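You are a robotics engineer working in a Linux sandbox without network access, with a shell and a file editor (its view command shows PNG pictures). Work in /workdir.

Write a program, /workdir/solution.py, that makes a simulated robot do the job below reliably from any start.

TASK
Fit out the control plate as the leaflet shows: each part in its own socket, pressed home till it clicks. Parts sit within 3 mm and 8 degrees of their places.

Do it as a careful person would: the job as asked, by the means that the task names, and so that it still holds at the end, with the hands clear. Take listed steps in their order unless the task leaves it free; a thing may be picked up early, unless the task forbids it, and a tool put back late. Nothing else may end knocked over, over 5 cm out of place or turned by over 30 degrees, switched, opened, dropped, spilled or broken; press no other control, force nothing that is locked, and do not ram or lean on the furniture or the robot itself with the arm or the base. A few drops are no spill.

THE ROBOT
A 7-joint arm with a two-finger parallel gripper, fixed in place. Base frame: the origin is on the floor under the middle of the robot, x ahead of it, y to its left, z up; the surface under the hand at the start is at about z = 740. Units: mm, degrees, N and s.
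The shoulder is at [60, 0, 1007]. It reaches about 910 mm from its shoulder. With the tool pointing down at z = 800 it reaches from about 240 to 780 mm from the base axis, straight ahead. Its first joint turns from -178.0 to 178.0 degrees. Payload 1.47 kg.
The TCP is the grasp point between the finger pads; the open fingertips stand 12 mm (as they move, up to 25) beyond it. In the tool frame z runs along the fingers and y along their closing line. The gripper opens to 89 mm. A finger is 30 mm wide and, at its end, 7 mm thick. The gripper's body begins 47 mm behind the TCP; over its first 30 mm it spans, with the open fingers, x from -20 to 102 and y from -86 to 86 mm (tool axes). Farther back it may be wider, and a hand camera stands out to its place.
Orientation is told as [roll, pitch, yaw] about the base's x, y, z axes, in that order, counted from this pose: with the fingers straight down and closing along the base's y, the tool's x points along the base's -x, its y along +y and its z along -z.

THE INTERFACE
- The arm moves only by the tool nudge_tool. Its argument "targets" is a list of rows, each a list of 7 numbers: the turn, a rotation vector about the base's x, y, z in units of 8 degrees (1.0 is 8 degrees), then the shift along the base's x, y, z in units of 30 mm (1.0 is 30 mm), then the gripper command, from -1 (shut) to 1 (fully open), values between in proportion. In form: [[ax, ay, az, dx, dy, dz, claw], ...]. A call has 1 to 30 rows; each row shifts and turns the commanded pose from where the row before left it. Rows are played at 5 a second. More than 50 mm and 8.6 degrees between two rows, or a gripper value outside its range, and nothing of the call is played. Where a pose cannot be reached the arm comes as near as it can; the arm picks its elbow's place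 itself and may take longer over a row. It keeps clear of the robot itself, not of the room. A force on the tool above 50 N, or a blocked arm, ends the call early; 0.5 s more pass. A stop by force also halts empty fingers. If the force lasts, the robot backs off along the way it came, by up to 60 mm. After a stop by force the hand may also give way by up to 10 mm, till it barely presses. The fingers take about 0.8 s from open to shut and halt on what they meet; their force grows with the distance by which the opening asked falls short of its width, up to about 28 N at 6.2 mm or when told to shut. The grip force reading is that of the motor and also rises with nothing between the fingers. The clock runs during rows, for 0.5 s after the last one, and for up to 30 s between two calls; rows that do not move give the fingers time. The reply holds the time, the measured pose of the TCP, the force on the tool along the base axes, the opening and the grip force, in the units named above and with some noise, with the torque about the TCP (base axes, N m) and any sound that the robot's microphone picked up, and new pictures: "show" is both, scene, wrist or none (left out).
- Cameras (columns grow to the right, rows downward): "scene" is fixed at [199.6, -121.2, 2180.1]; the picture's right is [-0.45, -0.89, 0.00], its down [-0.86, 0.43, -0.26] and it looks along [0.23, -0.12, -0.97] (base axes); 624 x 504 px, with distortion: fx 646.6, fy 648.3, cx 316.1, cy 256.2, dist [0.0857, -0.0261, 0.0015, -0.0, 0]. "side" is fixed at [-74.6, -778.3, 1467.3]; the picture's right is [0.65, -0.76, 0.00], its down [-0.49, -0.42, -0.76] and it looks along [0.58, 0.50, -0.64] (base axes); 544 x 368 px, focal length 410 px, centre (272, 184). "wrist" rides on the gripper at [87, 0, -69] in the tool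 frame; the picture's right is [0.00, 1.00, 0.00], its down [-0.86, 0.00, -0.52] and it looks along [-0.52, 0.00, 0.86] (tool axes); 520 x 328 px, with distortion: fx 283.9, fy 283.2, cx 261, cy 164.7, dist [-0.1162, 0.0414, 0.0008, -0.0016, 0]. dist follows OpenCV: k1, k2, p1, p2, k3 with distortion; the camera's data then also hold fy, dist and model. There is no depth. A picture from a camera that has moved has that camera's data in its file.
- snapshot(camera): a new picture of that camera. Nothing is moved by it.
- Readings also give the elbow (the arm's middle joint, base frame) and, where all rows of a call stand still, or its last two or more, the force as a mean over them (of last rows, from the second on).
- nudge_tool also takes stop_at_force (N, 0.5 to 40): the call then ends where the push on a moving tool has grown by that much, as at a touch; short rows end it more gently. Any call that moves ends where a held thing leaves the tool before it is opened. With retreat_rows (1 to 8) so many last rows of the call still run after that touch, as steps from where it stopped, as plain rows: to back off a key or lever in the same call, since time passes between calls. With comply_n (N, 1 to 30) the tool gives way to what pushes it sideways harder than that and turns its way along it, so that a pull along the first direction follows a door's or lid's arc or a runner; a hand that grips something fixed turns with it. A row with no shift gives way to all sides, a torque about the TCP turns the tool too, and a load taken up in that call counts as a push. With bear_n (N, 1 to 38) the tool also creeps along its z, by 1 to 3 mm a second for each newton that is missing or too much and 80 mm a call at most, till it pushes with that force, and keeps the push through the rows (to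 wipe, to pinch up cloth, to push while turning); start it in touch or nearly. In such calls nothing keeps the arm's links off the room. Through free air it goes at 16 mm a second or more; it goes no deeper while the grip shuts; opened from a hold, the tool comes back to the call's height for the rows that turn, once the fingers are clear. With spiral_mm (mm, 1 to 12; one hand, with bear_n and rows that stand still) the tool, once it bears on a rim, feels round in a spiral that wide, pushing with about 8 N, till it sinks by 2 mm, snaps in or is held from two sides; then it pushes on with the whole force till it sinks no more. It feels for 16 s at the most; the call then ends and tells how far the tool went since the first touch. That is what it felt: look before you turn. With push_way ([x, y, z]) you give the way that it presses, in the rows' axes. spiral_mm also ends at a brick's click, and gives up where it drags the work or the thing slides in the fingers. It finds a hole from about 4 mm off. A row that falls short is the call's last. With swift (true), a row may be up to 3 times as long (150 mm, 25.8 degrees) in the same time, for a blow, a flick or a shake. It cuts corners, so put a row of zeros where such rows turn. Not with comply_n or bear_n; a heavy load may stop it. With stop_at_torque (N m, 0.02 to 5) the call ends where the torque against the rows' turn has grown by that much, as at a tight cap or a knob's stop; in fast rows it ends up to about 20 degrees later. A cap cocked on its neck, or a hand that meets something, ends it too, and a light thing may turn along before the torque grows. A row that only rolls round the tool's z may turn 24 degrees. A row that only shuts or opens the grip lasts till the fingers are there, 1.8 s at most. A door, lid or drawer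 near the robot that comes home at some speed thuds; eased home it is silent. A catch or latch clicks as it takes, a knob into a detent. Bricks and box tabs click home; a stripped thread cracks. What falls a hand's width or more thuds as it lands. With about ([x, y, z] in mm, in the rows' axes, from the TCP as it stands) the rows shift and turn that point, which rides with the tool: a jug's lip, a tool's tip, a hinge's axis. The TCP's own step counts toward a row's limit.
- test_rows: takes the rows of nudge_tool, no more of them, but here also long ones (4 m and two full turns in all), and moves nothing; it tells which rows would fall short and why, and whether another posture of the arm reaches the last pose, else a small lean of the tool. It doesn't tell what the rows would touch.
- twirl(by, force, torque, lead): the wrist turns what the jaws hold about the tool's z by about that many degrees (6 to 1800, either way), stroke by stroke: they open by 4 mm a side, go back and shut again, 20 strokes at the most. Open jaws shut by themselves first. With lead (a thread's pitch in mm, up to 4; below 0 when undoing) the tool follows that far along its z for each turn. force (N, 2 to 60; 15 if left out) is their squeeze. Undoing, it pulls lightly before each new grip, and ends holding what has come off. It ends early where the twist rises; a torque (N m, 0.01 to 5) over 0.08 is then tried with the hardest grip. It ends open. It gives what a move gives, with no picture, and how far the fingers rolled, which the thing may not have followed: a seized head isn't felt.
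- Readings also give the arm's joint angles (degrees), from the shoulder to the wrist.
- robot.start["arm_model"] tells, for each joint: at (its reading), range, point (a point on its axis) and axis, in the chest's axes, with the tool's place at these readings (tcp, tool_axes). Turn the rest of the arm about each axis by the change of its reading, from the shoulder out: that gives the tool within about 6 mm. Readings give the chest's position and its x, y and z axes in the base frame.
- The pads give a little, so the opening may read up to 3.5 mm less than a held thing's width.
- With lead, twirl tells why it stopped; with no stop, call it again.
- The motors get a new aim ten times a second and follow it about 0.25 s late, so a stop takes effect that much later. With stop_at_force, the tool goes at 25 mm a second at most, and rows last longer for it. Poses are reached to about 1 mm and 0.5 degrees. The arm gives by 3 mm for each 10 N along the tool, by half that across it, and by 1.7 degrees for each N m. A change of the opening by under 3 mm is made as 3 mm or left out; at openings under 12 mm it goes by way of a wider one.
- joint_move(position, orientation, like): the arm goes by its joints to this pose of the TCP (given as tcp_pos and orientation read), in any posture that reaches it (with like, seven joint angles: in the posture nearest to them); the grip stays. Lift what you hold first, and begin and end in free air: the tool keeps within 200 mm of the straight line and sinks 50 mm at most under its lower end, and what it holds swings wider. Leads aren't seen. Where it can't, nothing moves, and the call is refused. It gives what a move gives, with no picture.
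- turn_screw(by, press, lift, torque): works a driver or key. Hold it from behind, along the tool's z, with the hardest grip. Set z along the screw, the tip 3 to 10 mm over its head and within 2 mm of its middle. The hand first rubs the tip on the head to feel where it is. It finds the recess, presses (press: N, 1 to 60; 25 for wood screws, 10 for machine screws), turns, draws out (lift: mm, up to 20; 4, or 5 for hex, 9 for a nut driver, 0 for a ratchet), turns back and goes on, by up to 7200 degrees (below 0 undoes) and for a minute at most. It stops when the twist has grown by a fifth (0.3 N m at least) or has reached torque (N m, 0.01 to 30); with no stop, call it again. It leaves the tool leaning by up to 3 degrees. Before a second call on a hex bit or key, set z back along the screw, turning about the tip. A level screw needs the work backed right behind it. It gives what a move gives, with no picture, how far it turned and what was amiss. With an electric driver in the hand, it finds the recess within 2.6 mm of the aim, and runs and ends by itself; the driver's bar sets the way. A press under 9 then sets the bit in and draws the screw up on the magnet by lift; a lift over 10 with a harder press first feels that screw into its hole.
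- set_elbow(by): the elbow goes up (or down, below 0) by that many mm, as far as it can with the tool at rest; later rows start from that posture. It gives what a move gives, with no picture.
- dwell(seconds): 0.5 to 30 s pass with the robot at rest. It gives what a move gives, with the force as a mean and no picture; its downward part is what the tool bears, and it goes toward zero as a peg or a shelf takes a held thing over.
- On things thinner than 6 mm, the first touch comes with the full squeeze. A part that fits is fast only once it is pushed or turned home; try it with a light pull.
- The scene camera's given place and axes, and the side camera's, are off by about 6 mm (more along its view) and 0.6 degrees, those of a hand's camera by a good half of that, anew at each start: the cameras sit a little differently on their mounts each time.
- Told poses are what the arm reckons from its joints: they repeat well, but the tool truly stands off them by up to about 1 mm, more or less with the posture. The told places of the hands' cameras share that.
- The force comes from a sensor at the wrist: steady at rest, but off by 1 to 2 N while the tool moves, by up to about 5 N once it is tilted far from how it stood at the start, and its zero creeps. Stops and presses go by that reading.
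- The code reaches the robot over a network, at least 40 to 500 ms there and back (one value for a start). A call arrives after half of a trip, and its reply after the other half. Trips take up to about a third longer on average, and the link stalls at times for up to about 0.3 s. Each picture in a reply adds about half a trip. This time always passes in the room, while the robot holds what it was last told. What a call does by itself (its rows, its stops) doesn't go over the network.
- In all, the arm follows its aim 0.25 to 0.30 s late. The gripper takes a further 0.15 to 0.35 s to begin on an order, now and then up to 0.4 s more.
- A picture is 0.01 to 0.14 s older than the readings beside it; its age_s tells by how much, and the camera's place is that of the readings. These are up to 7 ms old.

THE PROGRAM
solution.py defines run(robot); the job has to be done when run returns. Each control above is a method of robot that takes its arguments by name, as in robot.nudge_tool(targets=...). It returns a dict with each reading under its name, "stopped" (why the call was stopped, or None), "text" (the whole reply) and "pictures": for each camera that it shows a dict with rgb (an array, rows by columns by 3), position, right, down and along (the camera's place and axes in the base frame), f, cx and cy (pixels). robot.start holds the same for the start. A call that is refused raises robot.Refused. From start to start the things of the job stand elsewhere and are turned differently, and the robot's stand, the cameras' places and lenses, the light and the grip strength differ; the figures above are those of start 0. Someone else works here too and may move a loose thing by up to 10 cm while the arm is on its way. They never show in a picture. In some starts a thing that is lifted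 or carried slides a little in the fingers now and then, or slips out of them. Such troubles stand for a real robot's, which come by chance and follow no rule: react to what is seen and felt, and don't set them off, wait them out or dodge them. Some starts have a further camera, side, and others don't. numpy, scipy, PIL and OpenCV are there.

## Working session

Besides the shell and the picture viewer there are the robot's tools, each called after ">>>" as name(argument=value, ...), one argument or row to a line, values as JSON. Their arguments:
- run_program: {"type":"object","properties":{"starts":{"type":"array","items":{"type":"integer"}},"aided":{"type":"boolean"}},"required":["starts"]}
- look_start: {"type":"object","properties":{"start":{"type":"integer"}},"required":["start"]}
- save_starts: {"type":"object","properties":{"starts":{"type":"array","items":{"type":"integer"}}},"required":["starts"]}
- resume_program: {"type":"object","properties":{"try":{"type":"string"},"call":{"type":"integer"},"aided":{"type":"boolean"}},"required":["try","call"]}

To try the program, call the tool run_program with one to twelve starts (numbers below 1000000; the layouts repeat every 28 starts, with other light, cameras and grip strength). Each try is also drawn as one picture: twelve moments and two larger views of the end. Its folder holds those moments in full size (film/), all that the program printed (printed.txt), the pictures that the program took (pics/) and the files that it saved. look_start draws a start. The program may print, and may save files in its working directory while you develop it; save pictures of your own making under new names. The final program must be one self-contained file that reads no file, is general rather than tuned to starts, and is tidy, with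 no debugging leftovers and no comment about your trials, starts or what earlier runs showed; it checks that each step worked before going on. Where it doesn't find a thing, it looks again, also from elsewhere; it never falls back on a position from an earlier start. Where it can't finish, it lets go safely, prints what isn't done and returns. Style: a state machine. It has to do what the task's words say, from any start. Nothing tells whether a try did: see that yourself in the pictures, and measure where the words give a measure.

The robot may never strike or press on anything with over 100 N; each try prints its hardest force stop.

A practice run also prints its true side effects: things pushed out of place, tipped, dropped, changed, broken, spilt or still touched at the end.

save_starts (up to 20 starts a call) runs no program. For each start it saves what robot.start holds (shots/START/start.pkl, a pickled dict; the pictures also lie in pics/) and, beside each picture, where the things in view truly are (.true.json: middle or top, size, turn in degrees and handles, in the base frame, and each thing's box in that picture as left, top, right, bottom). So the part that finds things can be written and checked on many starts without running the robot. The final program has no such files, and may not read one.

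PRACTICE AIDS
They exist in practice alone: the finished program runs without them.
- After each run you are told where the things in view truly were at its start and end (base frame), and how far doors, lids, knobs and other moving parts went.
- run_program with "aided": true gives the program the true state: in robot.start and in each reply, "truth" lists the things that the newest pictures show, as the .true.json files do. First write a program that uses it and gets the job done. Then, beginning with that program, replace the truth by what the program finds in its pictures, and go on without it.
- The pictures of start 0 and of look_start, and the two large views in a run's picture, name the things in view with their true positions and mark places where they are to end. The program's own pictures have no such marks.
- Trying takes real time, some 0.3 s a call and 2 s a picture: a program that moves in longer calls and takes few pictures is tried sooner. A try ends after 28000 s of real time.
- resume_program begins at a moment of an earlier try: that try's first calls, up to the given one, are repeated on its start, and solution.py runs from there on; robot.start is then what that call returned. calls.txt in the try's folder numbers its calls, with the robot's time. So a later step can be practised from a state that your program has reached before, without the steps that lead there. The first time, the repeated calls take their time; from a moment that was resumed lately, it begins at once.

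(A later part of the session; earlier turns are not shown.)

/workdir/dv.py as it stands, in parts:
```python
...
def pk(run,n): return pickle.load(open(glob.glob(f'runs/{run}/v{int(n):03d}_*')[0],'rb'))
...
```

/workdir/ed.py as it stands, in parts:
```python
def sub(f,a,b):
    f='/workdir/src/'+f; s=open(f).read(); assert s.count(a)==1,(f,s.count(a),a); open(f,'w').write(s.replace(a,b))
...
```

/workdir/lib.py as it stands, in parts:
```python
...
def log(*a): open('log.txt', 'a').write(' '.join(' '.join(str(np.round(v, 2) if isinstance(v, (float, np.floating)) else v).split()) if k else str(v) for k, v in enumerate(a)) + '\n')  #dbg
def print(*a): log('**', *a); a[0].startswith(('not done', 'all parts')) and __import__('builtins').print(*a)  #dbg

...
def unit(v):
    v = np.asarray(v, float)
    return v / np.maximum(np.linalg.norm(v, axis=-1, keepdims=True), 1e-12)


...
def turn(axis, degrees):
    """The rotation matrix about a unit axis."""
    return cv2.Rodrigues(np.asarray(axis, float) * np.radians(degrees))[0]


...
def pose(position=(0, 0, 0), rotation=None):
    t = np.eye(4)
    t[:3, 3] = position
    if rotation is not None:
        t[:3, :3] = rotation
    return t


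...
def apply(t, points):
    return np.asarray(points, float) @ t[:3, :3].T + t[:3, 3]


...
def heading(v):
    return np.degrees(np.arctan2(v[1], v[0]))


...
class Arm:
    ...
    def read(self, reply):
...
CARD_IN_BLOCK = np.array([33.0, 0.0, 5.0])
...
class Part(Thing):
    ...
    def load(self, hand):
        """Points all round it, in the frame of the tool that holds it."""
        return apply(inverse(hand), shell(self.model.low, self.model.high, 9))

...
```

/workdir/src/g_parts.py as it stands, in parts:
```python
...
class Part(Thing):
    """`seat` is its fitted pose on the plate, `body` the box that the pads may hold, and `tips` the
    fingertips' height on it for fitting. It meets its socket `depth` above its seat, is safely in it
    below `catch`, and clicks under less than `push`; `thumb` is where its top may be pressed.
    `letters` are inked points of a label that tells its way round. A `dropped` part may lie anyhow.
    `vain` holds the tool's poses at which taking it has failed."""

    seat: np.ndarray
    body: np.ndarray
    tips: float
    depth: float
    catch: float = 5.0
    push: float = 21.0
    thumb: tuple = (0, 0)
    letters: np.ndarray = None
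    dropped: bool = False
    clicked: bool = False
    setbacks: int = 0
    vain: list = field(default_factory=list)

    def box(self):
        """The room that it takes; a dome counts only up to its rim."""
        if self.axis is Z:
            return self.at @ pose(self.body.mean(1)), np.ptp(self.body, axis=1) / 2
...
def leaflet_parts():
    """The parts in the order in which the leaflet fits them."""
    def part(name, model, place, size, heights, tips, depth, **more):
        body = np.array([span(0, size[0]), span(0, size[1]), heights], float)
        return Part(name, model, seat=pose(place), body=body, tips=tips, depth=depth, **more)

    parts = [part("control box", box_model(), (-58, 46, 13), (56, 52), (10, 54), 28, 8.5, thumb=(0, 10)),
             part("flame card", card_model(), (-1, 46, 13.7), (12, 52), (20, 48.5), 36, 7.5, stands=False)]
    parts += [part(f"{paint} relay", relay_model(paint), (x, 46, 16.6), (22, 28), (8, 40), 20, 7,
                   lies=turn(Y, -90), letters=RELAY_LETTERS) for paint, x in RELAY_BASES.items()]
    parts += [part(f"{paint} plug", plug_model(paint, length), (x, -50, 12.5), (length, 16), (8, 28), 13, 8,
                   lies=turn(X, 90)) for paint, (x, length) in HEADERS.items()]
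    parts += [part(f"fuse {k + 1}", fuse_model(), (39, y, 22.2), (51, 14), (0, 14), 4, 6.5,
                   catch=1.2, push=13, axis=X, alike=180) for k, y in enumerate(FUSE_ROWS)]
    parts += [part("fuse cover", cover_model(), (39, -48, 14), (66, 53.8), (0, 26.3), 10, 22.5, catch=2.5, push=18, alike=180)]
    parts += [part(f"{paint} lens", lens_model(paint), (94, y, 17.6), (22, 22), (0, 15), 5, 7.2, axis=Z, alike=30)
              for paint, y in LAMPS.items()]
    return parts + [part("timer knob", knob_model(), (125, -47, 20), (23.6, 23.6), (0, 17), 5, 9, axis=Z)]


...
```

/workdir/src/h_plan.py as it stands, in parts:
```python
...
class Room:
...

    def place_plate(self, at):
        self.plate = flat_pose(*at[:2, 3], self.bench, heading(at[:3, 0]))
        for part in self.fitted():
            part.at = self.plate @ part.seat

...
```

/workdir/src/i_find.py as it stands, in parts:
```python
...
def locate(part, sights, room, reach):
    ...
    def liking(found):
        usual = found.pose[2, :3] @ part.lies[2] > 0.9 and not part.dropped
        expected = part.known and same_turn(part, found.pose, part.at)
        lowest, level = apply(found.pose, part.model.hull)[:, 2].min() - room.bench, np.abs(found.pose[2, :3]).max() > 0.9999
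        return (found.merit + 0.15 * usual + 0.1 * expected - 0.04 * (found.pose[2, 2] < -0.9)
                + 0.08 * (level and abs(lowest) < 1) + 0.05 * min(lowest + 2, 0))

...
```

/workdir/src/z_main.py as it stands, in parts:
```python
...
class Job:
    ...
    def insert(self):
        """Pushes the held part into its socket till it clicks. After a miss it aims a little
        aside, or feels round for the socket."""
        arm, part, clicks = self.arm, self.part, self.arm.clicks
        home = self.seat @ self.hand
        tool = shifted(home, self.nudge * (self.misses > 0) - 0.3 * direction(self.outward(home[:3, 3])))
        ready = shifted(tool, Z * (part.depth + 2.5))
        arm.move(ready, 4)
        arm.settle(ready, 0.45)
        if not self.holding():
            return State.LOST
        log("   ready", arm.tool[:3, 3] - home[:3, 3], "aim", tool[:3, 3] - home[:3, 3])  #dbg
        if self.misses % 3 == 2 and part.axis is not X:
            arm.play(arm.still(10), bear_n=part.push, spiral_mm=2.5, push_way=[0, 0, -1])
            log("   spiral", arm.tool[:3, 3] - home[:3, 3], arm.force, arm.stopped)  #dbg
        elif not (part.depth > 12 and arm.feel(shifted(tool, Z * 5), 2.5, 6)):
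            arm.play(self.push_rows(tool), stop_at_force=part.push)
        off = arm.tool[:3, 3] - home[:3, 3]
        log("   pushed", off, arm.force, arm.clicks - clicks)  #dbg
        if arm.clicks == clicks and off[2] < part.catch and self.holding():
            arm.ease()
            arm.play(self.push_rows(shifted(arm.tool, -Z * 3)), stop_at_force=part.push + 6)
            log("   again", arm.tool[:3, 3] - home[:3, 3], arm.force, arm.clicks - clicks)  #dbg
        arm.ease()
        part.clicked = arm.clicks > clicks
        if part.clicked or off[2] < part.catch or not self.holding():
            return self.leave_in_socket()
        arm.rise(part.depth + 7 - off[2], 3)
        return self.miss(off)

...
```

```bash
cd /workdir && cat lg.sh sm.py dv.py ed.py && ls runs | tail -40 && ls runs/015_start40 | head -20 && grep -n -A14 "CARRY fuse" runs/015_start40/log.txt | head -120
```

```text
#!/bin/bash
# lg.sh RUN pattern before after [nth]
grep -n -- "$2" runs/$1/log.txt | sed -n "${5:-1}p" | cut -d: -f1 | { read n; sed -n "$((n>$3?n-$3:1)),$((n+$4))p" runs/$1/log.txt | cut -c1-170; }
# sm.py RUNPREFIX : setbacks per try
import sys,glob,re,itertools
for d in sorted(glob.glob(f'/workdir/runs/{sys.argv[1]}*'),key=lambda d:int(d.split('start')[1])):
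    L=open(d+'/log.txt').read().split('\n'); out=[]; v=0
    for l in L:
        if l.startswith('   v '): v=int(l.split()[1])
        if l.startswith('** ') and not l.endswith(': fitted') and 'all parts' not in l: out.append((l[3:],v))
    print(d.split('/')[-1][4:]+':','; '.join(f'{k}@{g[0][1]}'+(f' x{len(g)}' if len(g)>1 else '') for k,g in ((k,list(g)) for k,g in itertools.groupby(out,key=lambda o:o[0]))).replace(' of its socket','').replace(' of the fingers','').replace(' in the fingers',''), '| presses',sum(' PRESS ' in l for l in L))
# helpers: rebuild room + views from saved pickles
from meas import *
import json,os
exec(open('x_truth.py').read())
def pk(run,n): return pickle.load(open(glob.glob(f'runs/{run}/v{int(n):03d}_*')[0],'rb'))
def vw(p):
    v=View(p,p['tool'],p['mount'] if p['tool'] is not None else np.eye(4),p['colour'] if p['tool'] is not None else None)
    if p['tool'] is not None: v.screens=[(fingers_model(p['opening']),p['tool'])]
    return v
def surveys(run,mount,plate):
    V=[vw(dict(pk(run,n),mount=mount)) for n in range(1,9)]
    for v in V:
        if v.tool is None:
            seen=fit(PLATE,plate,[v],(15,15,.1,.01,.01,.7),(7,4,2,1)).pose; v.pose=plate@inverse(seen)@v.pose
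    return V
def rm(run,p,chart=False):
    s=int(run.split('start')[1].split('_')[0])%28
    f=f'runs/{run}/start.pkl'; f=f if os.path.exists(f) else f'shots/{s}/start.pkl'
    room=Room(Kinematics(pickle.load(open(f,'rb')))); room.plate=p['plate']; room.strangers=p.get('strangers',[])
    for t,at in zip(room.fixtures,p.get('fixed',[])): t.at=at
    if room.plate is not None: room.bench=room.plate[2,3]
    st={s[0]:s for s in p['state']}
    for t in room.holders+room.parts:
        _,t.at,t.known,t.fitted,d=st[t.name]
        if t in room.parts: t.dropped=bool(d)
    if chart:
        V=room.views=surveys(run,p['mount'],room.plate)
        room.chart=Chart([Sight(v) for v in V],room.bench)
        if 'fixed' not in p: find_fixtures(room,V)
    return room,next((q for q in room.parts if q.name==p['part']),None)
def sg(p,room,part):
    v=vw(p)
    if part.dropped: return Sight(v,scenery=room.scenery(part))
    return Sight(v,room.fixed_boxes()+[t.box() for t in room.known(part) if t.known and not t.fitted])
def sub(f,a,b):
    f='/workdir/src/'+f; s=open(f).read(); assert s.count(a)==1,(f,s.count(a),a); open(f,'w').write(s.replace(a,b))
def cut(f,a,b,new):
    """replace from the start of a up to (not including) b"""
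    f='/workdir/src/'+f; s=open(f).read(); assert s.count(a)==1,(f,s.count(a),a); i=s.index(a); j=s.index(b,i+len(a)) if b else len(s); open(f,'w').write(s[:i]+new+s[j:])
004_start0
005_start15
006_start24
007_start15
008_start1
008_start25
009_start1
010_start22
010_start5
011_start10
011_start16
011_start2
011_start23
012_start2
012_start22
012_start5
013_start16
013_start2
013_start22
013_start5
014_start11
014_start3
014_start4
014_start5
014_start6
014_start7
014_start8
014_start9
015_start28
015_start29
015_start38
015_start40
015_start41
015_start42
015_start43
015_start45
015_start46
015_start47
015_start48
015_start49
calls.txt
film
film.png
log.txt
pics
printed.txt
solution.py
start.pkl
trace.txt
v001_survey_scene.pkl
v002_survey_wrist.pkl
v003_survey_wrist.pkl
v004_survey_wrist.pkl
v005_survey_scene.pkl
v006_survey_wrist.pkl
v007_survey_wrist.pkl
v008_survey_wrist.pkl
v009_plate_wrist.pkl
v010_plate_wrist.pkl
v011_plate_wrist.pkl
336:888 #515 CARRY fuse 1
337-   route (55, 2, [[64, -206], [40, -36]])
338-   v 66 held
339-   held [-0.19 0.04 -0.03 -0.01 -0.11 0.19] 0.67 0.42
340-   plate [-0.24 0.71 0.03] 0.09 0.63 1448
341-894 #519 INSERT fuse 1
342-   ready [-0.46 0.02 9.73] aim [-0.28 0.12 0. ]
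343-   ~ 901.2 snap stopped in row 17: the force on the tool changed by as much [ 480.5 -176.1 791.5]
344-   pushed [-0.06 -0.28 -0.37] [ 1.7 -0.8 1. ] 1
345-906 #525 CHECK fuse 1
346-   v 67 check
347-   seen -0.36 0.41 0.75 0.69 True
348-** fuse 1: fitted
349-909 #527 CHOOSE fuse 1
350-909 #527 FIND fuse 2
--
360:933 #540 CARRY fuse 2
361-   route (40, 3, [[-319, -71], [39, -130], [39, -60]])
362-   v 70 held
363-   held [ 0.27 0.22 -0.03 -0.01 -0.06 -0.26] 0.65 0.41
364-   plate [-0.04 -0.1 0.38] 0.08 0.64 1527
365-942 #546 INSERT fuse 2
366-   ready [-0.75 -0.15 9.24] aim [-0.28 0.11 0. ]
367-   ~ 953.3 snap stopped in row 15: the force on the tool changed by as much [ 505.5 -176.2 791.7]
368-   pushed [-0.15 -0.75 0.24] [ 1.4 -1. 0.4] 1
369-958 #555 CHECK fuse 2
370-   v 71 check
371-   seen 0.25 0.25 0.77 0.73 True
372-** fuse 2: fitted
373-962 #557 CHOOSE fuse 2
374-962 #557 FIND fuse cover
--
384:984 #570 CARRY fuse cover
385-   route (25, 2, [[-377, -186], [-280, 46]])
386-   v 74 held
387-   held [-0.26 0.09 -0.15 -0.07 0.26 0.01] 0.67 0.86
388-991 #575 SET_DOWN fuse cover
389-   set [ 0.19 -0.36 -1.14] [-0.2 -2.7 1.4]
390-1001 #580 PLAN fuse cover
391-   move [ 405. -500. 740.] 0 73.8 53.8 65.8 fit
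392-1001 #580 APPROACH fuse cover
393-   v 75 approach
394-   found [ 0.91 -0.13 -1.36] 0.38 up [0. 0. 1.] 0.5 0.83 rival 0.01 key 
395-1009 #585 GRASP fuse cover
396-   grip [ 0.3 -0.05 0.68] 54.0 27.7 [ 0.6 -0.5 -0.2]
397:1019 #590 CARRY fuse cover
398-   route (70, 2, [[-283, 41], [39, -48]])
399-   v 76 held
400-   held [ 0.39 0.17 -1.05 -0.04 -0.39 -0.15] 0.76 0.92
401-   plate [0.24 0.33 0.3 ] 0.09 0.62 842
402-1025 #594 INSERT fuse cover
403-   ready [-0.65 0.27 24.69] aim [-0.28 0.11 0. ]
404-   ~ 1034.0 snap stopped in row 13: the force on the tool changed by as much [ 493.2 -175.2 786.8]
405-   pushed [-0.15 -0.03 0.49] [ 0.3 -0.7 -0.1] 1
406-1039 #601 CHECK fuse cover
407-   v 77 check
408-   seen 0.4 0.51 0.69 0.96 True
409-** fuse cover: fitted
410-1042 #603 CHOOSE fuse cover
411-1042 #603 FIND red lens
```

```bash
cd /workdir && cat x_truth.py && cat > fu1.py <<'E'
from dv import *
import re
def nums(l): return [float(x) for x in re.findall(r'-?\d+\.?\d*(?:e-?\d+)?',l)]
for d in sorted(glob.glob('runs/01[345]*')):
    run=d.split('/')[-1]
    if not os.path.exists(d+'/log.txt'): continue
    L=open(d+'/log.txt').read().split('\n')
    for i,l in enumerate(L):
        if 'INSERT fuse 1' in l or 'INSERT fuse 2' in l:
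            j=i
            while not L[j].startswith('   v '): j-=1
            n=int(L[j].split()[1]); p=pk(run,n)
            held=nums(L[j+1]); pl=nums(L[j+2])
            k=i+1; ready=None; pushed=None
            while L[k].startswith('   '):
                if L[k].startswith('   ready'): ready=nums(L[k])
                if L[k].startswith('   pushed'): pushed=nums(L[k])
                k+=1
            if pushed is None: continue
            R=p['plate'][:3,:3]
            T={t['name']:t for t in p['truth'] or []}
            ax=lambda v: (np.array(v[:3])@R)
            hx=p['tool'][:3,0]@R[:,0]
            print(run[4:].ljust(8),n,l.split()[-1],'yaw %4.0f'%heading(R[:,0]),'toolx %+.0f'%hx,'ready',ax(ready)[:2],'pushed',ax(pushed),'click',int(pushed[-1]),'held dx %+.2f'%(held[0]*hx),'plate',ax(pl)[:2], 'F',ax(pushed[3:6]))
E
timeout 300 python3 fu1.py
```

```text
def truth_name(p): return p.name.replace(' plug',' terminal plug').replace(' lens',' lamp lens') if 'fuse ' not in p.name or 'cover' in p.name else 'ceramic fuse'
def truth_pose(p,t,bench=740):
    R=turn(Z,t['yaw'])
    if t['tilt']>45: R=R@(turn(Y,-90) if 'relay' in p.name else turn(X,90))
    T=pose(np.array(t['centre'])-R@p.model.middle,R); T[2,3]+=t['foot_top_z'][0]-740+bench-apply(T,p.model.hull)[:,2].min(); return T
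def truth_room(room,things):
    seen={}
    for t in things: seen[(t['name'],tuple(t['centre']))]=t
    things=list(seen.values()); room.fixtures=[]
    for t in things:
        if t['name']=='control plate' and room.plate is None: room.plate=flat_pose(*t['centre'][:2],740,t['yaw'])
        if t['name'] in('plug block','fuse cradle'): room.fixtures.append((flat_pose(*t['centre'],t['yaw']),np.array(t['size'])/2))
    for p in room.parts:
        c=[t for t in things if t['name']==truth_name(p)]
        if c: p.at=truth_pose(p,c[0],room.bench); things.remove(c[0])
    pts=np.array([p.at[:2,3] for p in room.parts if p.at is not None])
    room.spots=np.array([(x,y) for x in np.arange(300,760,15.) for y in np.arange(pts[:,1].min(),pts[:,1].max(),15.)])
    far=pts[pts[:,0]>770]; y=room.plate[1,3]
    room.fixtures.append((pose((900,y,870)),np.array([110,170,130.])))
start16  65 1 yaw  -90 toolx +1 ready [ 0.42 -0.07] pushed [-0.18 -0.27  0.16] click 1 held dx +0.36 plate [ 0.2  -0.04] F [ 0.9 -0.1  0. ]
start16  69 2 yaw  -90 toolx +1 ready [-0.83 -0.4 ] pushed [ 0.37 -0.2   0.49] click 1 held dx +0.73 plate [ 0.16 -0.08] F [ 0.5 -0.2  0.4]
start2   95 1 yaw   -8 toolx +1 ready [-0.35  0.31] pushed [ 0.89  0.8  -0.25] click 1 held dx +0.15 plate [ 0.06 -0.43] F [1.32 2.72 1.5 ]
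start2   99 2 yaw   -8 toolx +1 ready [-0.84  0.72] pushed [0.83 0.35 2.61] click 0 held dx -0.08 plate [0.11 0.37] F [-0.69  1.92  1.9 ]
start2   100 2 yaw   -8 toolx +1 ready [-1.35  0.47] pushed [-0.11  0.25 -0.72] click 1 held dx -0.24 plate [ 0.05 -0.  ] F [-0.3   1.37  2.1 ]
start22  99 1 yaw  -90 toolx +1 ready [0.09 0.22] pushed [ 0.19 -0.48 -0.48] click 1 held dx +0.40 plate [-0.05 -0.32] F [0.3 0.  0. ]
start22  103 2 yaw  -90 toolx +1 ready [-1.03 -0.53] pushed [-0.43  0.27  4.88] click 0 held dx +0.08 plate [-0.26 -0.14] F [-0.   0.4  0. ]
start22  104 2 yaw  -90 toolx +1 ready [ 0.8  -0.52] pushed [ 0.6  -0.02  0.4 ] click 1 held dx +0.01 plate [0.2  0.18] F [ 0.2 -0.1 -0.2]
start5   142 1 yaw  -91 toolx -1 ready [ 0.28 -0.4 ] pushed [ 0.07 -0.11 -0.16] click 1 held dx -0.42 plate [0.42 0.08] F [-0.22  0.69  0.9 ]
start5   146 2 yaw  -91 toolx -1 ready [ 0.29 -0.28] pushed [-0.32  0.   -0.24] click 1 held dx -0.46 plate [-0.35 -0.1 ] F [ 0.1 -0.1  0.4]
start11  64 1 yaw  169 toolx -1 ready [ 0.57 -0.06] pushed [-1.37 -0.03  0.09] click 1 held dx -0.16 plate [0.06 0.34] F [0.14 0.33 1.9 ]
start11  68 2 yaw  169 toolx -1 ready [-0.46  0.11] pushed [-0.44  0.02  5.1 ] click 0 held dx -0.55 plate [-0.18 -0.1 ] F [-0.92  0.03  0.7 ]
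start11  69 2 yaw  169 toolx -1 ready [ 1.37 -0.16] pushed [0.66 0.31 4.81] click 0 held dx +0.28 plate [ 0.07 -0.19] F [-0.19  0.47  1.9 ]
start11  70 2 yaw  169 toolx -1 ready [-0.1  0.2] pushed [-1.63 -0.3   1.64] click 0 held dx +0.18 plate [0.23 0.51] F [-0.84  0.14  1.4 ]
start11  71 2 yaw  169 toolx -1 ready [1.27 0.1 ] pushed [0.47 0.05 4.85] click 0 held dx -0.04 plate [-0.2  -0.16] F [-0.53 -0.41  1.8 ]
start11  72 2 yaw  169 toolx -1 ready [-1.13 -0.25] pushed [-1.84 -0.28  4.78] click 0 held dx -0.14 plate [ 0.02 -0.03] F [-0.8  -0.05  1.  ]
start11  73 2 yaw  169 toolx -1 ready [ 1.66 -0.19] pushed [ 0.72 -0.07  5.04] click 0 held dx +0.02 plate [0.15 0.31] F [-0.35 -0.27  1.9 ]
start11  78 2 yaw  169 toolx -1 ready [ 0.51 -0.37] pushed [-0.92 -0.34 -0.48] click 1 held dx -0.05 plate [0.18 0.02] F [-1.56  1.74  1.2 ]
start4   89 1 yaw  -90 toolx +1 ready [-0.42 -0.22] pushed [-0.22 -0.12 -0.5 ] click 1 held dx +0.01 plate [-0.18 -0.34] F [0.8 0.2 0.4]
start4   93 2 yaw  -90 toolx +1 ready [-0.09 -0.62] pushed [ 0.61 -0.12  0.39] click 1 held dx -0.05 plate [0.37 0.16] F [0.4 0.1 0.3]
start5   67 1 yaw  -92 toolx -1 ready [ 0.17 -0.31] pushed [-0.44 -0.02 -0.4 ] click 1 held dx +0.17 plate [0.5  0.19] F [-0.41  0.19  0.6 ]
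start5   71 2 yaw  -91 toolx -1 ready [-0.35 -0.67] pushed [-0.37 -0.17 -0.46] click 1 held dx -0.42 plate [-0.27  0.33] F [ 0.02 -0.9   0.2 ]
start6   73 1 yaw   96 toolx +1 ready [0.19 0.12] pushed [ 0.82  0.36 -0.36] click 1 held dx -0.05 plate [-0.22 -0.3 ] F [0.24 0.38 1.4 ]
start6   77 2 yaw   96 toolx +1 ready [0.42 0.08] pushed [ 0.03  0.22 -0.56] click 1 held dx -0.05 plate [0.21 0.01] F [ 0.04 -0.61  1.  ]
start7   70 1 yaw -175 toolx -1 ready [0.6  0.21] pushed [-0.92  0.04 -0.09] click 1 held dx -0.78 plate [ 0.2 -0.1] F [-0.13 -0.39  0.2 ]
start7   74 2 yaw -175 toolx -1 ready [0.26 0.25] pushed [-0.4  -0.5  -0.23] click 1 held dx +0.23 plate [-0.08  0.07] F [-3.02 -1.36 -0.5 ]
start8   86 1 yaw  -98 toolx +1 ready [ 0.07 -0.08] pushed [ 0.69 -0.2  -0.31] click 1 held dx +0.16 plate [-0.47 -0.52] F [ 0.62 -0.12  0.3 ]
start9   86 1 yaw -149 toolx -1 ready [-0.19 -0.22] pushed [-0.4   0.02 -0.53] click 1 held dx +0.36 plate [ 0.09 -0.02] F [ 0.26 -0.16  0.9 ]
start9   90 2 yaw -149 toolx -1 ready [-0.2  -0.32] pushed [-0.73 -0.23 -0.51] click 1 held dx +0.55 plate [-0.34 -0.02] F [ 0.74 -0.33  1.2 ]
start29  76 1 yaw  -90 toolx +1 ready [0.07 0.01] pushed [ 0.57 -0.19  5.35] click 0 held dx +0.57 plate [0.11 0.08] F [-0.  -0.5  0.6]
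start29  77 1 yaw  -90 toolx +1 ready [-0.96  0.07] pushed [-0.46  0.07  5.21] click 0 held dx -0.47 plate [-0.04 -0.39] F [0.1 0.2 0.8]
start29  78 1 yaw  -90 toolx +1 ready [ 1.28 -0.19] pushed [ 0.88 -0.09  0.23] click 1 held dx +0.09 plate [ 0.25 -0.  ] F [0.7 0.3 0.9]
start29  82 2 yaw  -90 toolx +1 ready [-0.11 -0.4 ] pushed [ 0.69 -0.2   5.23] click 0 held dx -0.15 plate [-0.18  0.16] F [ 0.5 -0.2  0.8]
start29  83 2 yaw  -90 toolx +1 ready [-0.74 -0.04] pushed [-0.44 -0.34  5.03] click 0 held dx +0.06 plate [ 0.08 -0.07] F [0.2 0.1 1.1]
start29  84 2 yaw  -90 toolx +1 ready [0.86 0.31] pushed [ 0.86 -0.19  0.26] click 1 held dx +0.11 plate [ 0.31 -0.11] F [ 0.2 -0.5  1.1]
start38  75 1 yaw  -90 toolx +1 ready [ 0.26 -0.15] pushed [ 0.96  0.15 -0.65] click 1 held dx -0.07 plate [-0.06  0.01] F [-0.1 -0.6  0.8]
start38  79 2 yaw  -90 toolx +1 ready [-0.3  -0.63] pushed [ 1.   -0.13  0.24] click 1 held dx +0.68 plate [-0.    0.12] F [-0.2 -1.5  1.4]
start40  66 1 yaw   90 toolx -1 ready [0.02 0.46] pushed [-0.28  0.06 -0.37] click 1 held dx +0.19 plate [0.71 0.23] F [-0.81 -1.69  1.  ]
start40  70 2 yaw   90 toolx -1 ready [-0.14  0.75] pushed [-0.75  0.16  0.24] click 1 held dx -0.27 plate [-0.1   0.04] F [-1.01 -1.39  0.4 ]
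start41  206 1 yaw  -91 toolx +1 ready [ 0.18 -0.68] pushed [-0.13 -0.08  4.87] click 0 held dx +0.00 plate [-0.04 -0.1 ] F [1.18 0.92 0.2 ]
start41  207 1 yaw  -91 toolx +1 ready [ 0.66 -0.62] pushed [ 1.05  0.09 -0.27] click 1 held dx -0.05 plate [ 0.15 -0.29] F [1.38 1.03 0.5 ]
start41  211 2 yaw  -91 toolx +1 ready [-0.06  0.09] pushed [ 0.24  0.1  -0.87] click 1 held dx -0.28 plate [0.15 0.01] F [1.18 1.03 0.6 ]
start42  83 1 yaw  -90 toolx +1 ready [-0.03 -0.12] pushed [ 0.17 -0.02 -0.44] click 1 held dx +0.15 plate [-0.04 -0.43] F [ 0.9 -0.5  0.2]
start42  87 2 yaw  -90 toolx +1 ready [-0.24 -0.15] pushed [-0.04 -0.45 -0.66] click 1 held dx -0.03 plate [-0.03  0.1 ] F [ 1.1  -0.39  0.7 ]
start43  68 1 yaw  -90 toolx +1 ready [-0.79 -0.15] pushed [ 0.51 -0.25 -0.95] click 1 held dx -0.31 plate [ 0.17 -0.02] F [-0.2 -0.6  1. ]
start43  74 2 yaw  -90 toolx +1 ready [-0.04  0.01] pushed [ 0.86 -0.29 -0.67] click 1 held dx +0.04 plate [ 0.08 -0.02] F [ 0.1 -1.   0.8]
start45  68 1 yaw  -90 toolx +1 ready [-0.73 -0.48] pushed [ 1.17 -0.18 -0.36] click 1 held dx -0.07 plate [-0.09 -0.43] F [-1.09  1.4   1.1 ]
start45  72 2 yaw  -90 toolx +1 ready [ 0.17 -0.3 ] pushed [ 0.57 -0.    2.45] click 0 held dx -0.30 plate [-0.05  0.1 ] F [-0.6  0.6  0.8]
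start45  73 2 yaw  -90 toolx +1 ready [-0.78 -0.2 ] pushed [ 0.02 -0.3  -0.31] click 1 held dx +0.40 plate [0.19 0.04] F [-0.5  0.4  1.4]
start46  189 1 yaw  -90 toolx +1 ready [0.66 0.25] pushed [ 0.36 -0.15  0.15] click 1 held dx -0.22 plate [-0.08 -0.23] F [-0.1  1.2  0.9]
start46  195 2 yaw  -90 toolx +1 ready [-0.32 -0.63] pushed [ 0.58  0.07 -0.08] click 1 held dx -0.14 plate [ 0.43 -0.32] F [-0.1  0.9  0.9]
start47  196 1 yaw  -94 toolx +1 ready [-0.23 -0.46] pushed [-0.06 -0.04 -0.69] click 1 held dx +0.20 plate [ 0.18 -0.15] F [-0.67  1.06  1.3 ]
start47  200 2 yaw  -94 toolx +1 ready [-0.03 -0.33] pushed [-0.04 -0.13 -0.69] click 1 held dx +0.10 plate [ 0.06 -0.13] F [-0.47  1.07  0.9 ]
start48  69 1 yaw   97 toolx -1 ready [-0.01 -0.02] pushed [ 0.02  0.28 -0.6 ] click 1 held dx -0.02 plate [0.26 0.02] F [ 0.4  -0.05  0.7 ]
start48  73 2 yaw   97 toolx -1 ready [ 0.55 -0.22] pushed [-0.35 -0.11  2.16] click 0 held dx +0.55 plate [-0.52  0.01] F [ 0.63 -0.68  0.7 ]
start48  74 2 yaw   97 toolx -1 ready [1.66 0.72] pushed [ 0.66 -0.07  4.7 ] click 0 held dx -0.51 plate [-0.01 -0.32] F [1.62 2.63 1.4 ]
start48  75 2 yaw   97 toolx -1 ready [-0.78 -0.1 ] pushed [-0.57 -0.02 -0.18] click 1 held dx -0.07 plate [-0.01  0.24] F [ 0.33 -0.64  0.4 ]
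start49  66 1 yaw  -91 toolx +1 ready [ 0.2  -0.51] pushed [-0.2  -0.01  4.37] click 0 held dx +0.16 plate [-0.55  0.19] F [ 0.2 -0.4  0.3]
start49  67 1 yaw  -91 toolx +1 ready [-0.01 -0.75] pushed [ 0.88 -0.14 -0.65] click 1 held dx +0.07 plate [ 0.23 -0.22] F [-0.19 -0.5   0.1 ]
start49  71 2 yaw  -91 toolx +1 ready [ 0.2  -0.48] pushed [ 0.4   0.02 -0.58] click 1 held dx -0.34 plate [0.25 0.07] F [-0.4 -0.4  0.6]
```

```bash
cd /workdir && cat > fu2.py <<'E'
from dv import *
import re,collections
def nums(l): return [float(x) for x in re.findall(r'-?\d+\.?\d*(?:e-?\d+)?',l)]
D=collections.defaultdict(list)
for d in sorted(glob.glob('runs/01[345]*')):
    run=d.split('/')[-1]
    if not os.path.exists(d+'/log.txt'): continue
    L=open(d+'/log.txt').read().split('\n')
    for i,l in enumerate(L):
        if ' INSERT ' in l:
            name=l.split(' INSERT ')[1]
            j=i
            while not L[j].startswith('   v '): j-=1
            n=int(L[j].split()[1]); p=pk(run,n)
            held=nums(L[j+1])
            k=i+1; ready=None; pushed=None; click=0
            while L[k].startswith('   '):
                if L[k].startswith('   ready'): ready=nums(L[k])
                if L[k].startswith('   pushed'): pushed=nums(L[k]); click=pushed[-1]
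                if L[k].startswith('   again'): click=nums(L[k])[-1]
                k+=1
            if pushed is None: continue
            R=p['tool'][:3,:3]; P=p['plate'][:3,:3]
            out=unit(np.array([*(p['tool'][:2,3]-(60,0)),0])); O=np.column_stack([out,np.cross(Z,out)])
            v=np.array(pushed[:3]); r=np.array(ready[:3])
            D[name.split()[-1] if not name.startswith('fuse') or 'cover' in name else 'fuse'].append((click,*(v@R)[:2],*(v@P)[:2],*(v@O),*(r@O),*(np.array(pushed[3:6])@O),pushed[5],v[2],held[0],held[1]))
for k,v in D.items():
    v=np.array(v); g=v[v[:,0]>0]
    print(k.ljust(6),len(v),'miss',len(v)-len(g),'tool',g[:,1:3].mean(0),g[:,1:3].std(0),'plate',g[:,3:5].mean(0),g[:,3:5].std(0),'out',g[:,5:7].mean(0),g[:,5:7].std(0),'ready',g[:,7:9].mean(0),g[:,7:9].std(0),'F',g[:,9:12].mean(0),'held',g[:,13:15].mean(0))
    for m in v[v[:,0]==0]:
        if k!='fuse': print('        miss tool',m[1:3],'plate',m[3:5],'out',m[5:7],'z',m[12],'F',m[9:12])
E
timeout 500 python3 fu2.py
```

```text
box    23 miss 0 tool [0.07 0.  ] [0.24 0.17] plate [0.09 0.03] [0.21 0.19] out [ 0.02 -0.09] [0.18 0.22] ready [-0.27 -0.1 ] [0.4  0.26] F [-2.99 -0.16 12.16] held [0.02 0.13]
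card   18 miss 0 tool [ 0.36 -0.1 ] [0.38 0.29] plate [-0.1   0.23] [0.29 0.48] out [0.45 0.03] [0.3  0.28] ready [-0.36 -0.08] [0.21 0.43] F [-2.35  0.18 11.88] held [-0.04  0.16]
relay  66 miss 0 tool [0.45 0.06] [0.3  0.17] plate [-0.12  0.13] [0.45 0.3 ] out [0.12 0.01] [0.34 0.43] ready [-0.3   0.12] [0.26 0.27] F [-3.02  0.08 12.83] held [0.13 0.14]
plug   68 miss 4 tool [0.25 0.  ] [0.47 0.2 ] plate [-0.06 -0.03] [0.51 0.26] out [ 0.14 -0.02] [0.38 0.41] ready [-0.32  0.04] [0.34 0.37] F [-2.31  0.06  9.64] held [-0.03  0.14]
        miss tool [-0.39 -0.87] plate [-0.36  0.85] out [0.79 0.48] z 9.04 F [-0.49 -0.78  0.8 ]
        miss tool [ 0.38 -0.51] plate [0.38 0.53] out [ 0.61 -0.23] z 8.41 F [-0.03  0.1   0.6 ]
        miss tool [ 0.96 -0.63] plate [0.96 0.64] out [ 0.9  -0.72] z 8.84 F [-1.16  0.99  0.9 ]
        miss tool [-0.47 -0.71] plate [-0.47  0.7 ] out [0.52 0.66] z 8.87 F [0.58 0.5  0.4 ]
fuse   60 miss 17 tool [0.49 0.02] [0.4  0.24] plate [ 0.14 -0.06] [0.62 0.23] out [ 0.11 -0.19] [0.35 0.53] ready [-0.31 -0.05] [0.38 0.41] F [ 0.25 -0.04  0.74] held [0.07 0.09]
cover  21 miss 0 tool [-0.12  0.08] [0.17 0.19] plate [-0.01 -0.05] [0.21 0.2 ] out [-0.1  -0.04] [0.17 0.22] ready [-0.29 -0.05] [0.25 0.34] F [-0.14 -0.06  0.67] held [0.28 0.23]
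lens   49 miss 6 tool [0.03 0.06] [0.39 0.23] plate [ 0.05 -0.05] [0.38 0.24] out [-0.02 -0.11] [0.32 0.31] ready [-0.23 -0.05] [0.32 0.25] F [-3.85 -0.06 14.02] held [-0.16  0.12]
        miss tool [ 0.05 -0.23] plate [-0.01  0.23] out [-0.09  0.21] z 11.1 F [-1.25  1.48  1.9 ]
        miss tool [0.6  2.05] plate [ 1.06 -2.09] out [ 1.71 -1.6 ] z 11.39 F [-1.24  1.26  2.2 ]
        miss tool [-3.07  0.06] plate [-2.58 -0.03] out [-2.42 -0.91] z 11.71 F [-0.03 -0.58  9.6 ]
        miss tool [ 0.88 -0.27] plate [1.32 0.28] out [1.15 0.72] z 11.6 F [-1.2   1.17  3.8 ]
        miss tool [-0.73  1.3 ] plate [-0.28 -1.3 ] out [ 0.18 -1.32] z 11.51 F [-0.93  1.09  1.4 ]
        miss tool [-0.13 -2.31] plate [0.4  2.37] out [-0.43  2.37] z 11.63 F [-2.78 -1.38 10.4 ]
knob   24 miss 4 tool [-0.    0.05] [0.74 0.3 ] plate [ 0.46 -0.14] [0.58 0.26] out [ 0.11 -0.22] [0.51 0.56] ready [-0.46  0.17] [0.31 0.26] F [-2.46 -0.55 12.1 ] held [-0.58  0.2 ]
        miss tool [-0.62 -0.09] plate [-0.65  0.11] out [0.25 0.61] z 8.37 F [-1.57  0.31  0.3 ]
        miss tool [-0.38 -0.24] plate [0.58 0.24] out [ 0.1  -0.62] z 8.89 F [-1.18  0.23  0.6 ]
        miss tool [2.61 1.16] plate [ 3.9  -1.12] out [-1.91 -3.58] z 3.01 F [ 1.39 -0.16  0.4 ]
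        miss tool [0.7  0.42] plate [-0.7   0.42] out [-0.03  0.82] z 1.93 F [ 0.64  0.3  -0.4 ]
```

```bash
cd /workdir && cat > cd3.py <<'E'
import json,glob,numpy as np
for s in range(28):
    T={}
    for f in glob.glob(f'shots/{s}/**/*.true.json',recursive=True):
        j=json.load(open(f)); j=j if isinstance(j,list) else j.get('things',j)
        for t in j: T[t['name']]=t
    c=[t for n,t in T.items() if 'card' in n]; b=T.get('plug block')
    if c and b:
        c=c[0]; a=np.radians(b['yaw']); d=np.array(c['centre'][:2])-b['centre'][:2]
        print(s,round((c['yaw']-b['yaw']+180)%360-180,1),np.round([d@[np.cos(a),np.sin(a)],d@[-np.sin(a),np.cos(a)]],1),c['tilt'])
    else: print(s,'-',bool(c),bool(b))
E
python3 cd3.py; grep -h -A8 "FIND flame card" runs/015_start4[0235]/log.txt | grep found | head -20
```

```text
0 0.0 [32.2  0.5] 0
1 0.0 [33. -0.] 0
2 - True False
3 0.0 [33. -0.] 0
4 0.0 [33.1 -0. ] 0
5 - True False
6 - True False
7 - True False
8 - True False
9 - True False
10 - True False
11 - True False
12 - True False
13 - True False
14 0.0 [33.2 -0.1] 0
15 0.0 [33.2 -0.1] 0
16 - True False
17 - True False
18 - True False
19 0.0 [33. -0.] 0
20 - True False
21 - True False
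22 - True False
23 - True False
24 0.0 [33. -0.] 0
25 0.0 [33.   0.7] 0
26 - True False
27 - True False
   found [ 1.72 -5.04 -0.18] 179.71 up [0. 0. 1.] 0.73 0.41 rival -0.01 key 
   found [-0.36 -0.02 0.09] 179.98 up [-0. 0. 1.] 0.67 0.48 rival -0.05 key 
   found [-2.2 -4.09 -0.02] 3.05 up [0. 0. 1.] 0.75 0.41 rival -0.01 key 
   found [0.09 0.01 0.16] 0.19 up [ 0. -0. 1.] 0.77 0.47 rival -0.13 key 
   found [-7.53 -1.15 -0.13] 176.91 up [-0. 0. 1.] 0.75 0.43 rival -0.02 key 
   found [-0.37 0.05 -0.17] 179.93 up [ 0. -0. 1.] 0.69 0.46 rival -0.03 key 
   found [ 1.13 -3.72 -0.1 ] 174.15 up [0. 0. 1.] 0.75 0.45 rival -0.02 key 
   found [-0.23 0.08 -0.34] 179.98 up [-0. -0. 1.] 0.7 0.51 rival -0.04 key 
```

```bash
cd /workdir && python3 - <<'E'
from ed import *
sub('i_find.py','''        usual = found.pose[2, :3] @ part.lies[2] > 0.9 and not part.dropped
''','''        usual = found.pose[2, :3] @ part.lies[2] > 0.9 and not part.dropped and (part.stands or room.in_block(found.pose))
''')
sub('h_plan.py','''    def place_plate(self, at):''','''    def in_block(self, card):
        """Whether a pose of the card is the one in which its block holds it."""
        block = self.holders[0].at
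        return block is not None and np.linalg.norm(apply(card, -CARD_IN_BLOCK) - block[:3, 3]) < 20

    def place_plate(self, at):''')
sub('g_parts.py','''    `letters` are inked''','''    It is aimed `lead` towards the camera, which sees a small bright part that much too near.
    `letters` are inked''')
sub('g_parts.py','''    thumb: tuple = (0, 0)
''','''    thumb: tuple = (0, 0)
    lead: float = 0.0
''')
sub('g_parts.py','36, 7.5, stands=False)','36, 7.5, lead=0.3, stands=False)')
sub('g_parts.py','lies=turn(Y, -90), letters','lead=0.4, lies=turn(Y, -90), letters')
sub('g_parts.py','lies=turn(X, 90)) for','lead=0.25, lies=turn(X, 90)) for')
sub('g_parts.py','catch=1.2, push=13,','catch=1.2, push=13, lead=0.55,')
sub('z_main.py','''        home = self.seat @ self.hand
''','''        home = self.seat @ self.hand @ pose(X * part.lead)
''')
E
python3 sm.py 015; grep -h "noticed\|has moved" runs/01[345]*/log.txt | head -30
```

```text
start28: flame card: slipped out@21; flame card: no way to take it@23 | presses 0
start29: orange relay: no room for the hand@28; white plug: stayed on the rim@71; fuse 1: stayed on the rim@76 x2; fuse 2: stayed on the rim@82 x2 | presses 0
start38: orange relay: slipped out@27; yellow relay: has moved@40; green plug: slipped out@50; white plug: no way to its place@67; white plug: things have shifted@69 | presses 0
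start40:  | presses 0
start41: control box: slipped out@16; flame card: not where it was@22 x3; flame card: not found@38 x2; flame card: not where it was@50; flame card: not found@54 x2; flame card: not where it was@66; flame card: not found@70 x2; flame card: not where it was@82; flame card: not found@86 x2; flame card: not where it was@98; flame card: not found@102 x2; flame card: not where it was@114; flame card: not found@118 x2; flame card: not where it was@130; flame card: not found@134 x2; flame card: not where it was@146; green plug: slipped out@172; brown plug: slipped out@183; white plug: slipped out@190; fuse 1: stayed on the rim@206; not done: flame card@234 | presses 0
start42: green plug: no room for the hand@48; brown plug: slipped out@58 x2 | presses 0
start43:  | presses 0
start45: fuse 2: stayed on the rim@72 | presses 0
start46: flame card: not where it was@19 x3; flame card: not found@35 x2; flame card: not where it was@47; flame card: not found@51 x2; flame card: not where it was@63; flame card: not found@67 x2; flame card: not where it was@79; flame card: not found@83 x2; flame card: not where it was@95; flame card: not found@99 x2; flame card: not where it was@111; flame card: not found@115 x2; flame card: not where it was@127; flame card: not found@131 x2; flame card: not where it was@143; yellow relay: slipped out@159; white plug: stayed on the rim@183 x2; not done: flame card@218 | presses 2
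start47: flame card: not where it was@19; flame card: not found@21; flame card: has moved@32; flame card: not where it was@33; flame card: not found@37 x2; flame card: not where it was@49; flame card: not found@53 x2; flame card: not where it was@65; flame card: not found@69 x2; flame card: not where it was@81; flame card: not found@85 x2; flame card: not where it was@97; flame card: not found@101 x2; flame card: not where it was@113; flame card: not found@117 x2; flame card: not where it was@129; flame card: not found@133 x2; orange relay: not gripped as meant@137; orange relay: slipped out@140; yellow relay: slipped out@161; green plug: slid@169; brown plug: not reached@174; brown plug: slipped out@180; not done: flame card@225 | presses 0
start48: blue relay: slid@32; white plug: slipped out@58; fuse 1: slipped out@65; fuse 2: stayed on the rim@73 x2 | presses 0
start49: fuse 1: stayed on the rim@66 | presses 0
  noticed fuse 2 [-68.61 -86.87 0. ] 0.73
** control box: has moved
  noticed plug block [ 1.2 -7.89 0. ] 0.63
  noticed brown plug [-0.24 1.26 0. ] 0.84
  noticed timer knob [-0.35 -1.88 0. ] 0.69
  noticed green lens [-0.04 0.86 0. ] 0.66
  noticed brown plug [ 1.07 -1.61 0. ] 0.76
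  noticed white plug [ -69.92 -117.89 0. ] 0.9
  noticed fuse 1 [ 1.19 -1.51 0. ] 0.72
  noticed green lens [ 0.16 -0.46 0. ] 0.82
  noticed brown plug [ 0.49 -0.16 0. ] 0.77
  noticed white plug [-16.48 -17.25 0. ] 0.9
  noticed fuse 1 [-0.02 -0.02 0. ] 0.74
  noticed green lens [-0.07 -0.21 0. ] 0.82
  noticed brown plug [ 6.56 30.09 0. ] 0.77
  noticed white plug [0.03 5.11 0. ] 0.9
  noticed fuse 1 [0.01 0.01 0. ] 0.75
  noticed green lens [0.06 0.19 0. ] 0.82
  noticed brown plug [ -7.15 -30.1 0. ] 0.77
  noticed white plug [-0.06 -5.82 0. ] 0.9
  noticed fuse 1 [ 0.18 -0.01 0. ] 0.72
  noticed green lens [-0.08 -0.08 0. ] 0.81
  noticed brown plug [0.84 0.03 0. ] 0.77
  noticed white plug [0.13 0.66 0. ] 0.89
  noticed fuse 1 [-0.27 0.05 0. ] 0.74
  noticed green lens [ 0.24 -0.05 0. ] 0.82
  noticed brown plug [-0.08 -0.05 0. ] 0.77
  noticed white plug [ 0.73 -0.24 0. ] 0.9
  noticed fuse 1 [-0.08 -0.05 0. ] 0.74
  noticed green lens [-0.22 -0.01 0. ] 0.82
```

```bash
cd /workdir && ./lg.sh 015_start47 "not gripped" 14 16; echo ------; ./lg.sh 015_start47 "not reached" 10 14; echo -----; ./lg.sh 015_start38 "no way to its" 16 22; echo ----; ./lg.sh 015_start29 "no room" 14 10; echo ----; ./lg.sh 015_start42 "no room" 14 10; echo; ./lg.sh 015_start46 "HOP OFF" 6 6
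```

```text
   found [ 0.34 -0.29 -0.01] 179.99 up [-0.01 -0. 1. ] 0.77 -0.07 rival -0.03 key 
   found [ 0.16 0.04 -0.45] 179.95 up [-0.01 -0. 1. ] 0.73 -0.05 rival -0.0 key 
** flame card: not found
891 #364 CHOOSE flame card
891 #364 FIND orange relay
   v 136 find
   found [0.86 0.94 0.08] 0.61 up [1. 0. 0.] 0.75 0.96 rival -0.05 key 
898 #367 PLAN orange relay
   move [ 422. -260. 752.] -30 48.0 28.0 48.0 (60, array([ 420., -215.]))
898 #367 APPROACH orange relay
   v 137 approach
   found [-0.62 -0.38 -0.39] 0.57 up [ 1. -0. -0.] 0.78 0.73 rival -1.51 key 0.47
904 #370 GRASP orange relay
   grip [ 0.71 -0.09 -0.13] 0.0 22.8 [ 0.4 -0.1 0.4]
** orange relay: not gripped as meant
924 #380 FIND orange relay
   v 138 find
   found [ 34.69 -90.54 0.33] 0.8 up [ 1. -0. 0.] 0.7 0.9 rival -0.22 key 
   v 139 key
   found [-0.06 0.31 0.33] 0.77 up [ 1. -0.01 -0.01] 0.75 0.85 rival -0.1 key 
939 #388 PLAN orange relay
   move [ 456. -351. 752.] 60 48.0 28.0 48.0 (-30, array([ 420., -215.]))
939 #388 APPROACH orange relay
   v 140 approach
   found [-0.16 -0.57 -0.09] 0.49 up [ 1. -0.01 -0. ] 0.73 0.87 rival -1.6 key 
949 #392 GRASP orange relay
   grip [-0.17 -0.41 -0.19] 27.9 27.8 [0.4 0. 1. ]
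961 #398 CARRY orange relay
   route (40, 8, [[306, -145], [149, -166]])
   ~ 975.0 None the held thing left the tool; the commanded pose is now the [ 435.7 -227.1 812.8]
975 #406 LOST orange relay
------
** green plug: fitted
1554 #697 CHOOSE green plug
1554 #697 FIND brown plug
   v 174 find
   found [0.79 0.34 0.1 ] 1.19 up [0. 1. 0.] 0.69 0.89 rival -0.17 key 
1563 #702 PLAN brown plug
   move [398. 33. 749.] 60 50.0 30.0 50.0 (-30, array([450., 55.]))
1563 #702 APPROACH brown plug
   hop by rows [ 44.8 6.6 1.3 172.5 53.8 -37.2 13.9] [ 59.48 21.17 0. 175.5 71.98 -63.98 18.35]
   HOP OFF [ 59.48 21.17 0. 175.5 71.98 -63.98 18.35] [ 50.1 12.3 4. 174.1 65. -51.7 12.7]
** brown plug: not reached
1571 #706 FIND brown plug
   v 175 find
   found [-0.24 -0.07 0.01] 0.49 up [0. 1. 0.] 0.7 0.88 rival -0.28 key 
1581 #712 PLAN brown plug
   move [397. 33. 749.] 0 50.0 30.0 50.0 (0, array([460., 65.]))
1581 #712 APPROACH brown plug
   v 176 approach
   found [ 0.45 -0.21 0.17] 0.12 up [0. 1. 0.] 0.81 0.92 rival -1.73 key 
1589 #715 GRASP brown plug
   grip [ 0.3 -0.2 0.24] 29.9 28.0 [ 0.7 0.6 -0.1]
1599 #720 CARRY brown plug
   route (25, 2, [[-110, -237], [-127, -172]])
   v 177 held
   held [-0.94 0.28 1.64 -0.03 0.01 -0.24] 0.63 0.85
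-----
740 #470 APPROACH white plug
   v 67 approach
   found [-0.08 0.24 0.08] 0.24 up [ 0. 1. -0.] 0.75 0.93 rival -1.68 key 
746 #474 GRASP white plug
   grip [-0.04 -0.22 -0.32] 23.1 27.9 [-0.7 0.4 0.6]
755 #479 CARRY white plug
   route (40, 8, [[-209, -96], [-185, -130], [96, -130], [96, -202]])
   hop by rows [-32.1 -8.3 1.6 163.8 -43.2 -0.3 80.2] [-34.28 0.68 -0. 165.84 -6.67 -20.33 18.71]
   HOP OFF [-34.28 0.68 -0. 165.84 -6.67 -20.33 18.71] [ -79.4 4.8 42.8 140.2 -164.5 -3. 172.9]
   hop by rows [ -79.4 4.8 42.8 140.2 -164.5 -3. 172.9] [ -72.17 8.33 28.53 145.34 -124.31 -13.82 119.62]
   HOP OFF [ -72.17 8.33 28.53 145.34 -124.31 -13.82 119.62] [ -85.8 12.4 52.7 138.9 -168.7 -12.1 171. ]
   hop by rows [ -85.8 12.4 52.7 138.9 -168.7 -12.1 171. ] [-64.93 11.85 14.27 150.49 -84.12 -24.64 66.35]
   HOP OFF [-64.93 11.85 14.27 150.49 -84.12 -24.64 66.35] [-102.9 25.7 66.3 134.8 -172.3 -10.1 158.4]
   hop by rows [-102.9 25.7 66.3 134.8 -172.3 -10.1 158.4] [-57.7 15.38 -0. 155.63 -43.93 -35.46 13.07]
   HOP OFF [-57.7 15.38 -0. 155.63 -43.93 -35.46 13.07] [-119.4 29.8 67.8 136.6 -163.2 3.1 125. ]
   HOP OFF [-103.06 27.29 45.2 143.11 -128.07 -14.06 84.5 ] [-103.8 25.4 44.1 145. -119. -14.6 74.3]
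** white plug: no way to its place
770 #489 CARRY white plug
   route (25, 9, [[-3, -162], [-3, -130], [96, -202]])
   HOP OFF [ -38.65 1.03 -0. 151.7 83.54 33.46 -100.09] [-50.1 0.9 11.6 151.7 83.2 33.1 -99.6]
   HOP OFF [-31.45 -1.81 -0. 153.24 48.57 18.71 -60.49] [-46.8 -1.9 15.2 153.1 49.8 19.3 -61.8]
   HOP OFF [-40.02 -2.19 7.6 154.17 24.65 17.01 -39.25] [-48.5 -2.2 16.3 154.1 25.8 17.1 -40.1]
   HOP OFF [-35.32 4.54 -0. 169.28 11.75 -29.77 -39.09] [-25.4 4.6 -10.6 169.5 9.6 -30. -37.2]
   v 68 held
   held [ 0.89 0.03 0. -0.26 0.15 0.37] 0.63 0.89
797 #507 SET_DOWN white plug
   set [-0.12 0.7 0.5 ] [-0.6 0.2 0.7]
805 #512 PLAN white plug
   move [ 360. -290. 740.] 0 36.0 16.0 28.0 fit
805 #512 APPROACH white plug
   v 69 approach
   found [ 0.17 -0.65 0.05] 1.09 up [ 0. -0. 1.] 0.71 0.94 rival -1.65 key 
  noticed fuse 1 [-39.87 36.14 0. ] 0.62
** white plug: things have shifted
816 #519 PLAN white plug
   move [ 360. -291. 740.] 0 36.0 16.0 28.0 fit
816 #519 APPROACH white plug
   v 70 approach
   found [ 0.32 0.27 -0.02] 0.44 up [ 0. -0. 1.] 0.72 0.94 rival -1.66 key 
----
   held [-0.18 -0.02 0.03 0.12 0.1 -0.25] 0.7 0.81
213 #106 SET_DOWN orange relay
   set [-1.21 0.76 -0.02] [-0.6 0.3 0. ]
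224 #112 PLAN orange relay
   move [ 358. -350. 751.] 60 48.0 28.0 48.0 (-30, array([ 345., -335.]))
224 #112 APPROACH orange relay
   v 27 approach
   found [-0.51 0.72 0.08] 0.2 up [ 1. -0. -0.] 0.71 0.92 rival -1.63 key 
237 #120 GRASP orange relay
   grip [-0.57 -0.12 -0.17] 28.0 26.8 [-0.7 0.2 0.4]
253 #129 CARRY orange relay
   route (25, 9, [[185, -203], [199, -179]])
   v 28 held
   held [-12.72 0.01 5.66 0.17 17.05 -0.08] 0.66 0.63
** orange relay: no room for the hand
276 #143 CARRY orange relay
   route (25, 7, [[198, -179], [190, -199]])
   v 29 held
   held [ 0.11 -0.07 0.02 0.01 -0.02 0. ] 0.71 0.65
290 #152 SET_DOWN orange relay
   set [ 0.51 -0.13 0.32] [-0.4 0.2 0.1]
302 #158 PLAN orange relay
   move [ 358. -350. 751.] 60 48.0 28.0 48.0 (-30, array([ 345., -335.]))
302 #158 APPROACH orange relay
   v 30 approach
----
   found [-1.35 0.3 0.16] 6.43 up [-0. 1. 0.] 0.64 0.96 rival -0.3 key 
600 #317 PLAN green plug
   move [403. 427. 748.] -30 71.0 51.0 71.0 (60, array([360., 280.]))
600 #317 APPROACH green plug
   v 47 approach
   found [-0.32 -0.5 -0.47] 0.35 up [-0. 1. -0.] 0.74 0.87 rival -1.61 key 
608 #321 GRASP green plug
   grip [-0.77 -0.25 0.09] 50.8 28.0 [-0.9 -0.8 -0.1]
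619 #326 CARRY green plug
   route (40, 6, [[-392, -141], [-250, -176]])
   hop by rows [ 45.6 16.3 10.6 133.3 71.6 3.5 97.5] [ 68.48 14.21 0. 144.3 75.11 -25.56 19.14]
   HOP OFF [ 68.48 14.21 0. 144.3 75.11 -25.56 19.14] [124.9 21.5 -69.6 155.3 4.9 -14.2 87.9]
   v 48 held
   held [ -1.02 -0.02 6.62 -1. -10.57 0.41] 0.79 0.88
** green plug: no room for the hand
637 #335 CARRY green plug
   route (25, 7, [[-251, -176], [-283, -159]])
   HOP OFF [ 42.07 3.18 0.8 155.04 46.68 -9.54 -76.15] [ 50.5 2.7 -9.6 156.6 35.6 -9.5 -66.7]
   v 49 held
   held [ 0.14 -0.12 0.01 -0.39 -0.02 -0.28] 0.76 0.81
661 #349 SET_DOWN green plug
   set [-0.19 -0.14 0.12] [ 0.7 -0.6 -0.2]
672 #355 PLAN green plug
   move [350. 270. 748.] -30 71.0 51.0 71.0 (60, array([360., 280.]))
672 #355 APPROACH green plug

0 #0 SURVEY 
   HOP OFF [-66. -3.86 -0. 112.72 0. 38.14 0. ] [-54.7 -3.9 -11. 112.7 -1.2 38.1 0.8]
   v 2 survey
   HOP OFF [-22. -3.86 -0. 112.72 -0. 38.14 0. ] [-30.6 -3.9 8.6 112.7 0.9 38.2 -0.5]
   v 3 survey
   v 4 survey
   v 6 survey
   v 7 survey
```

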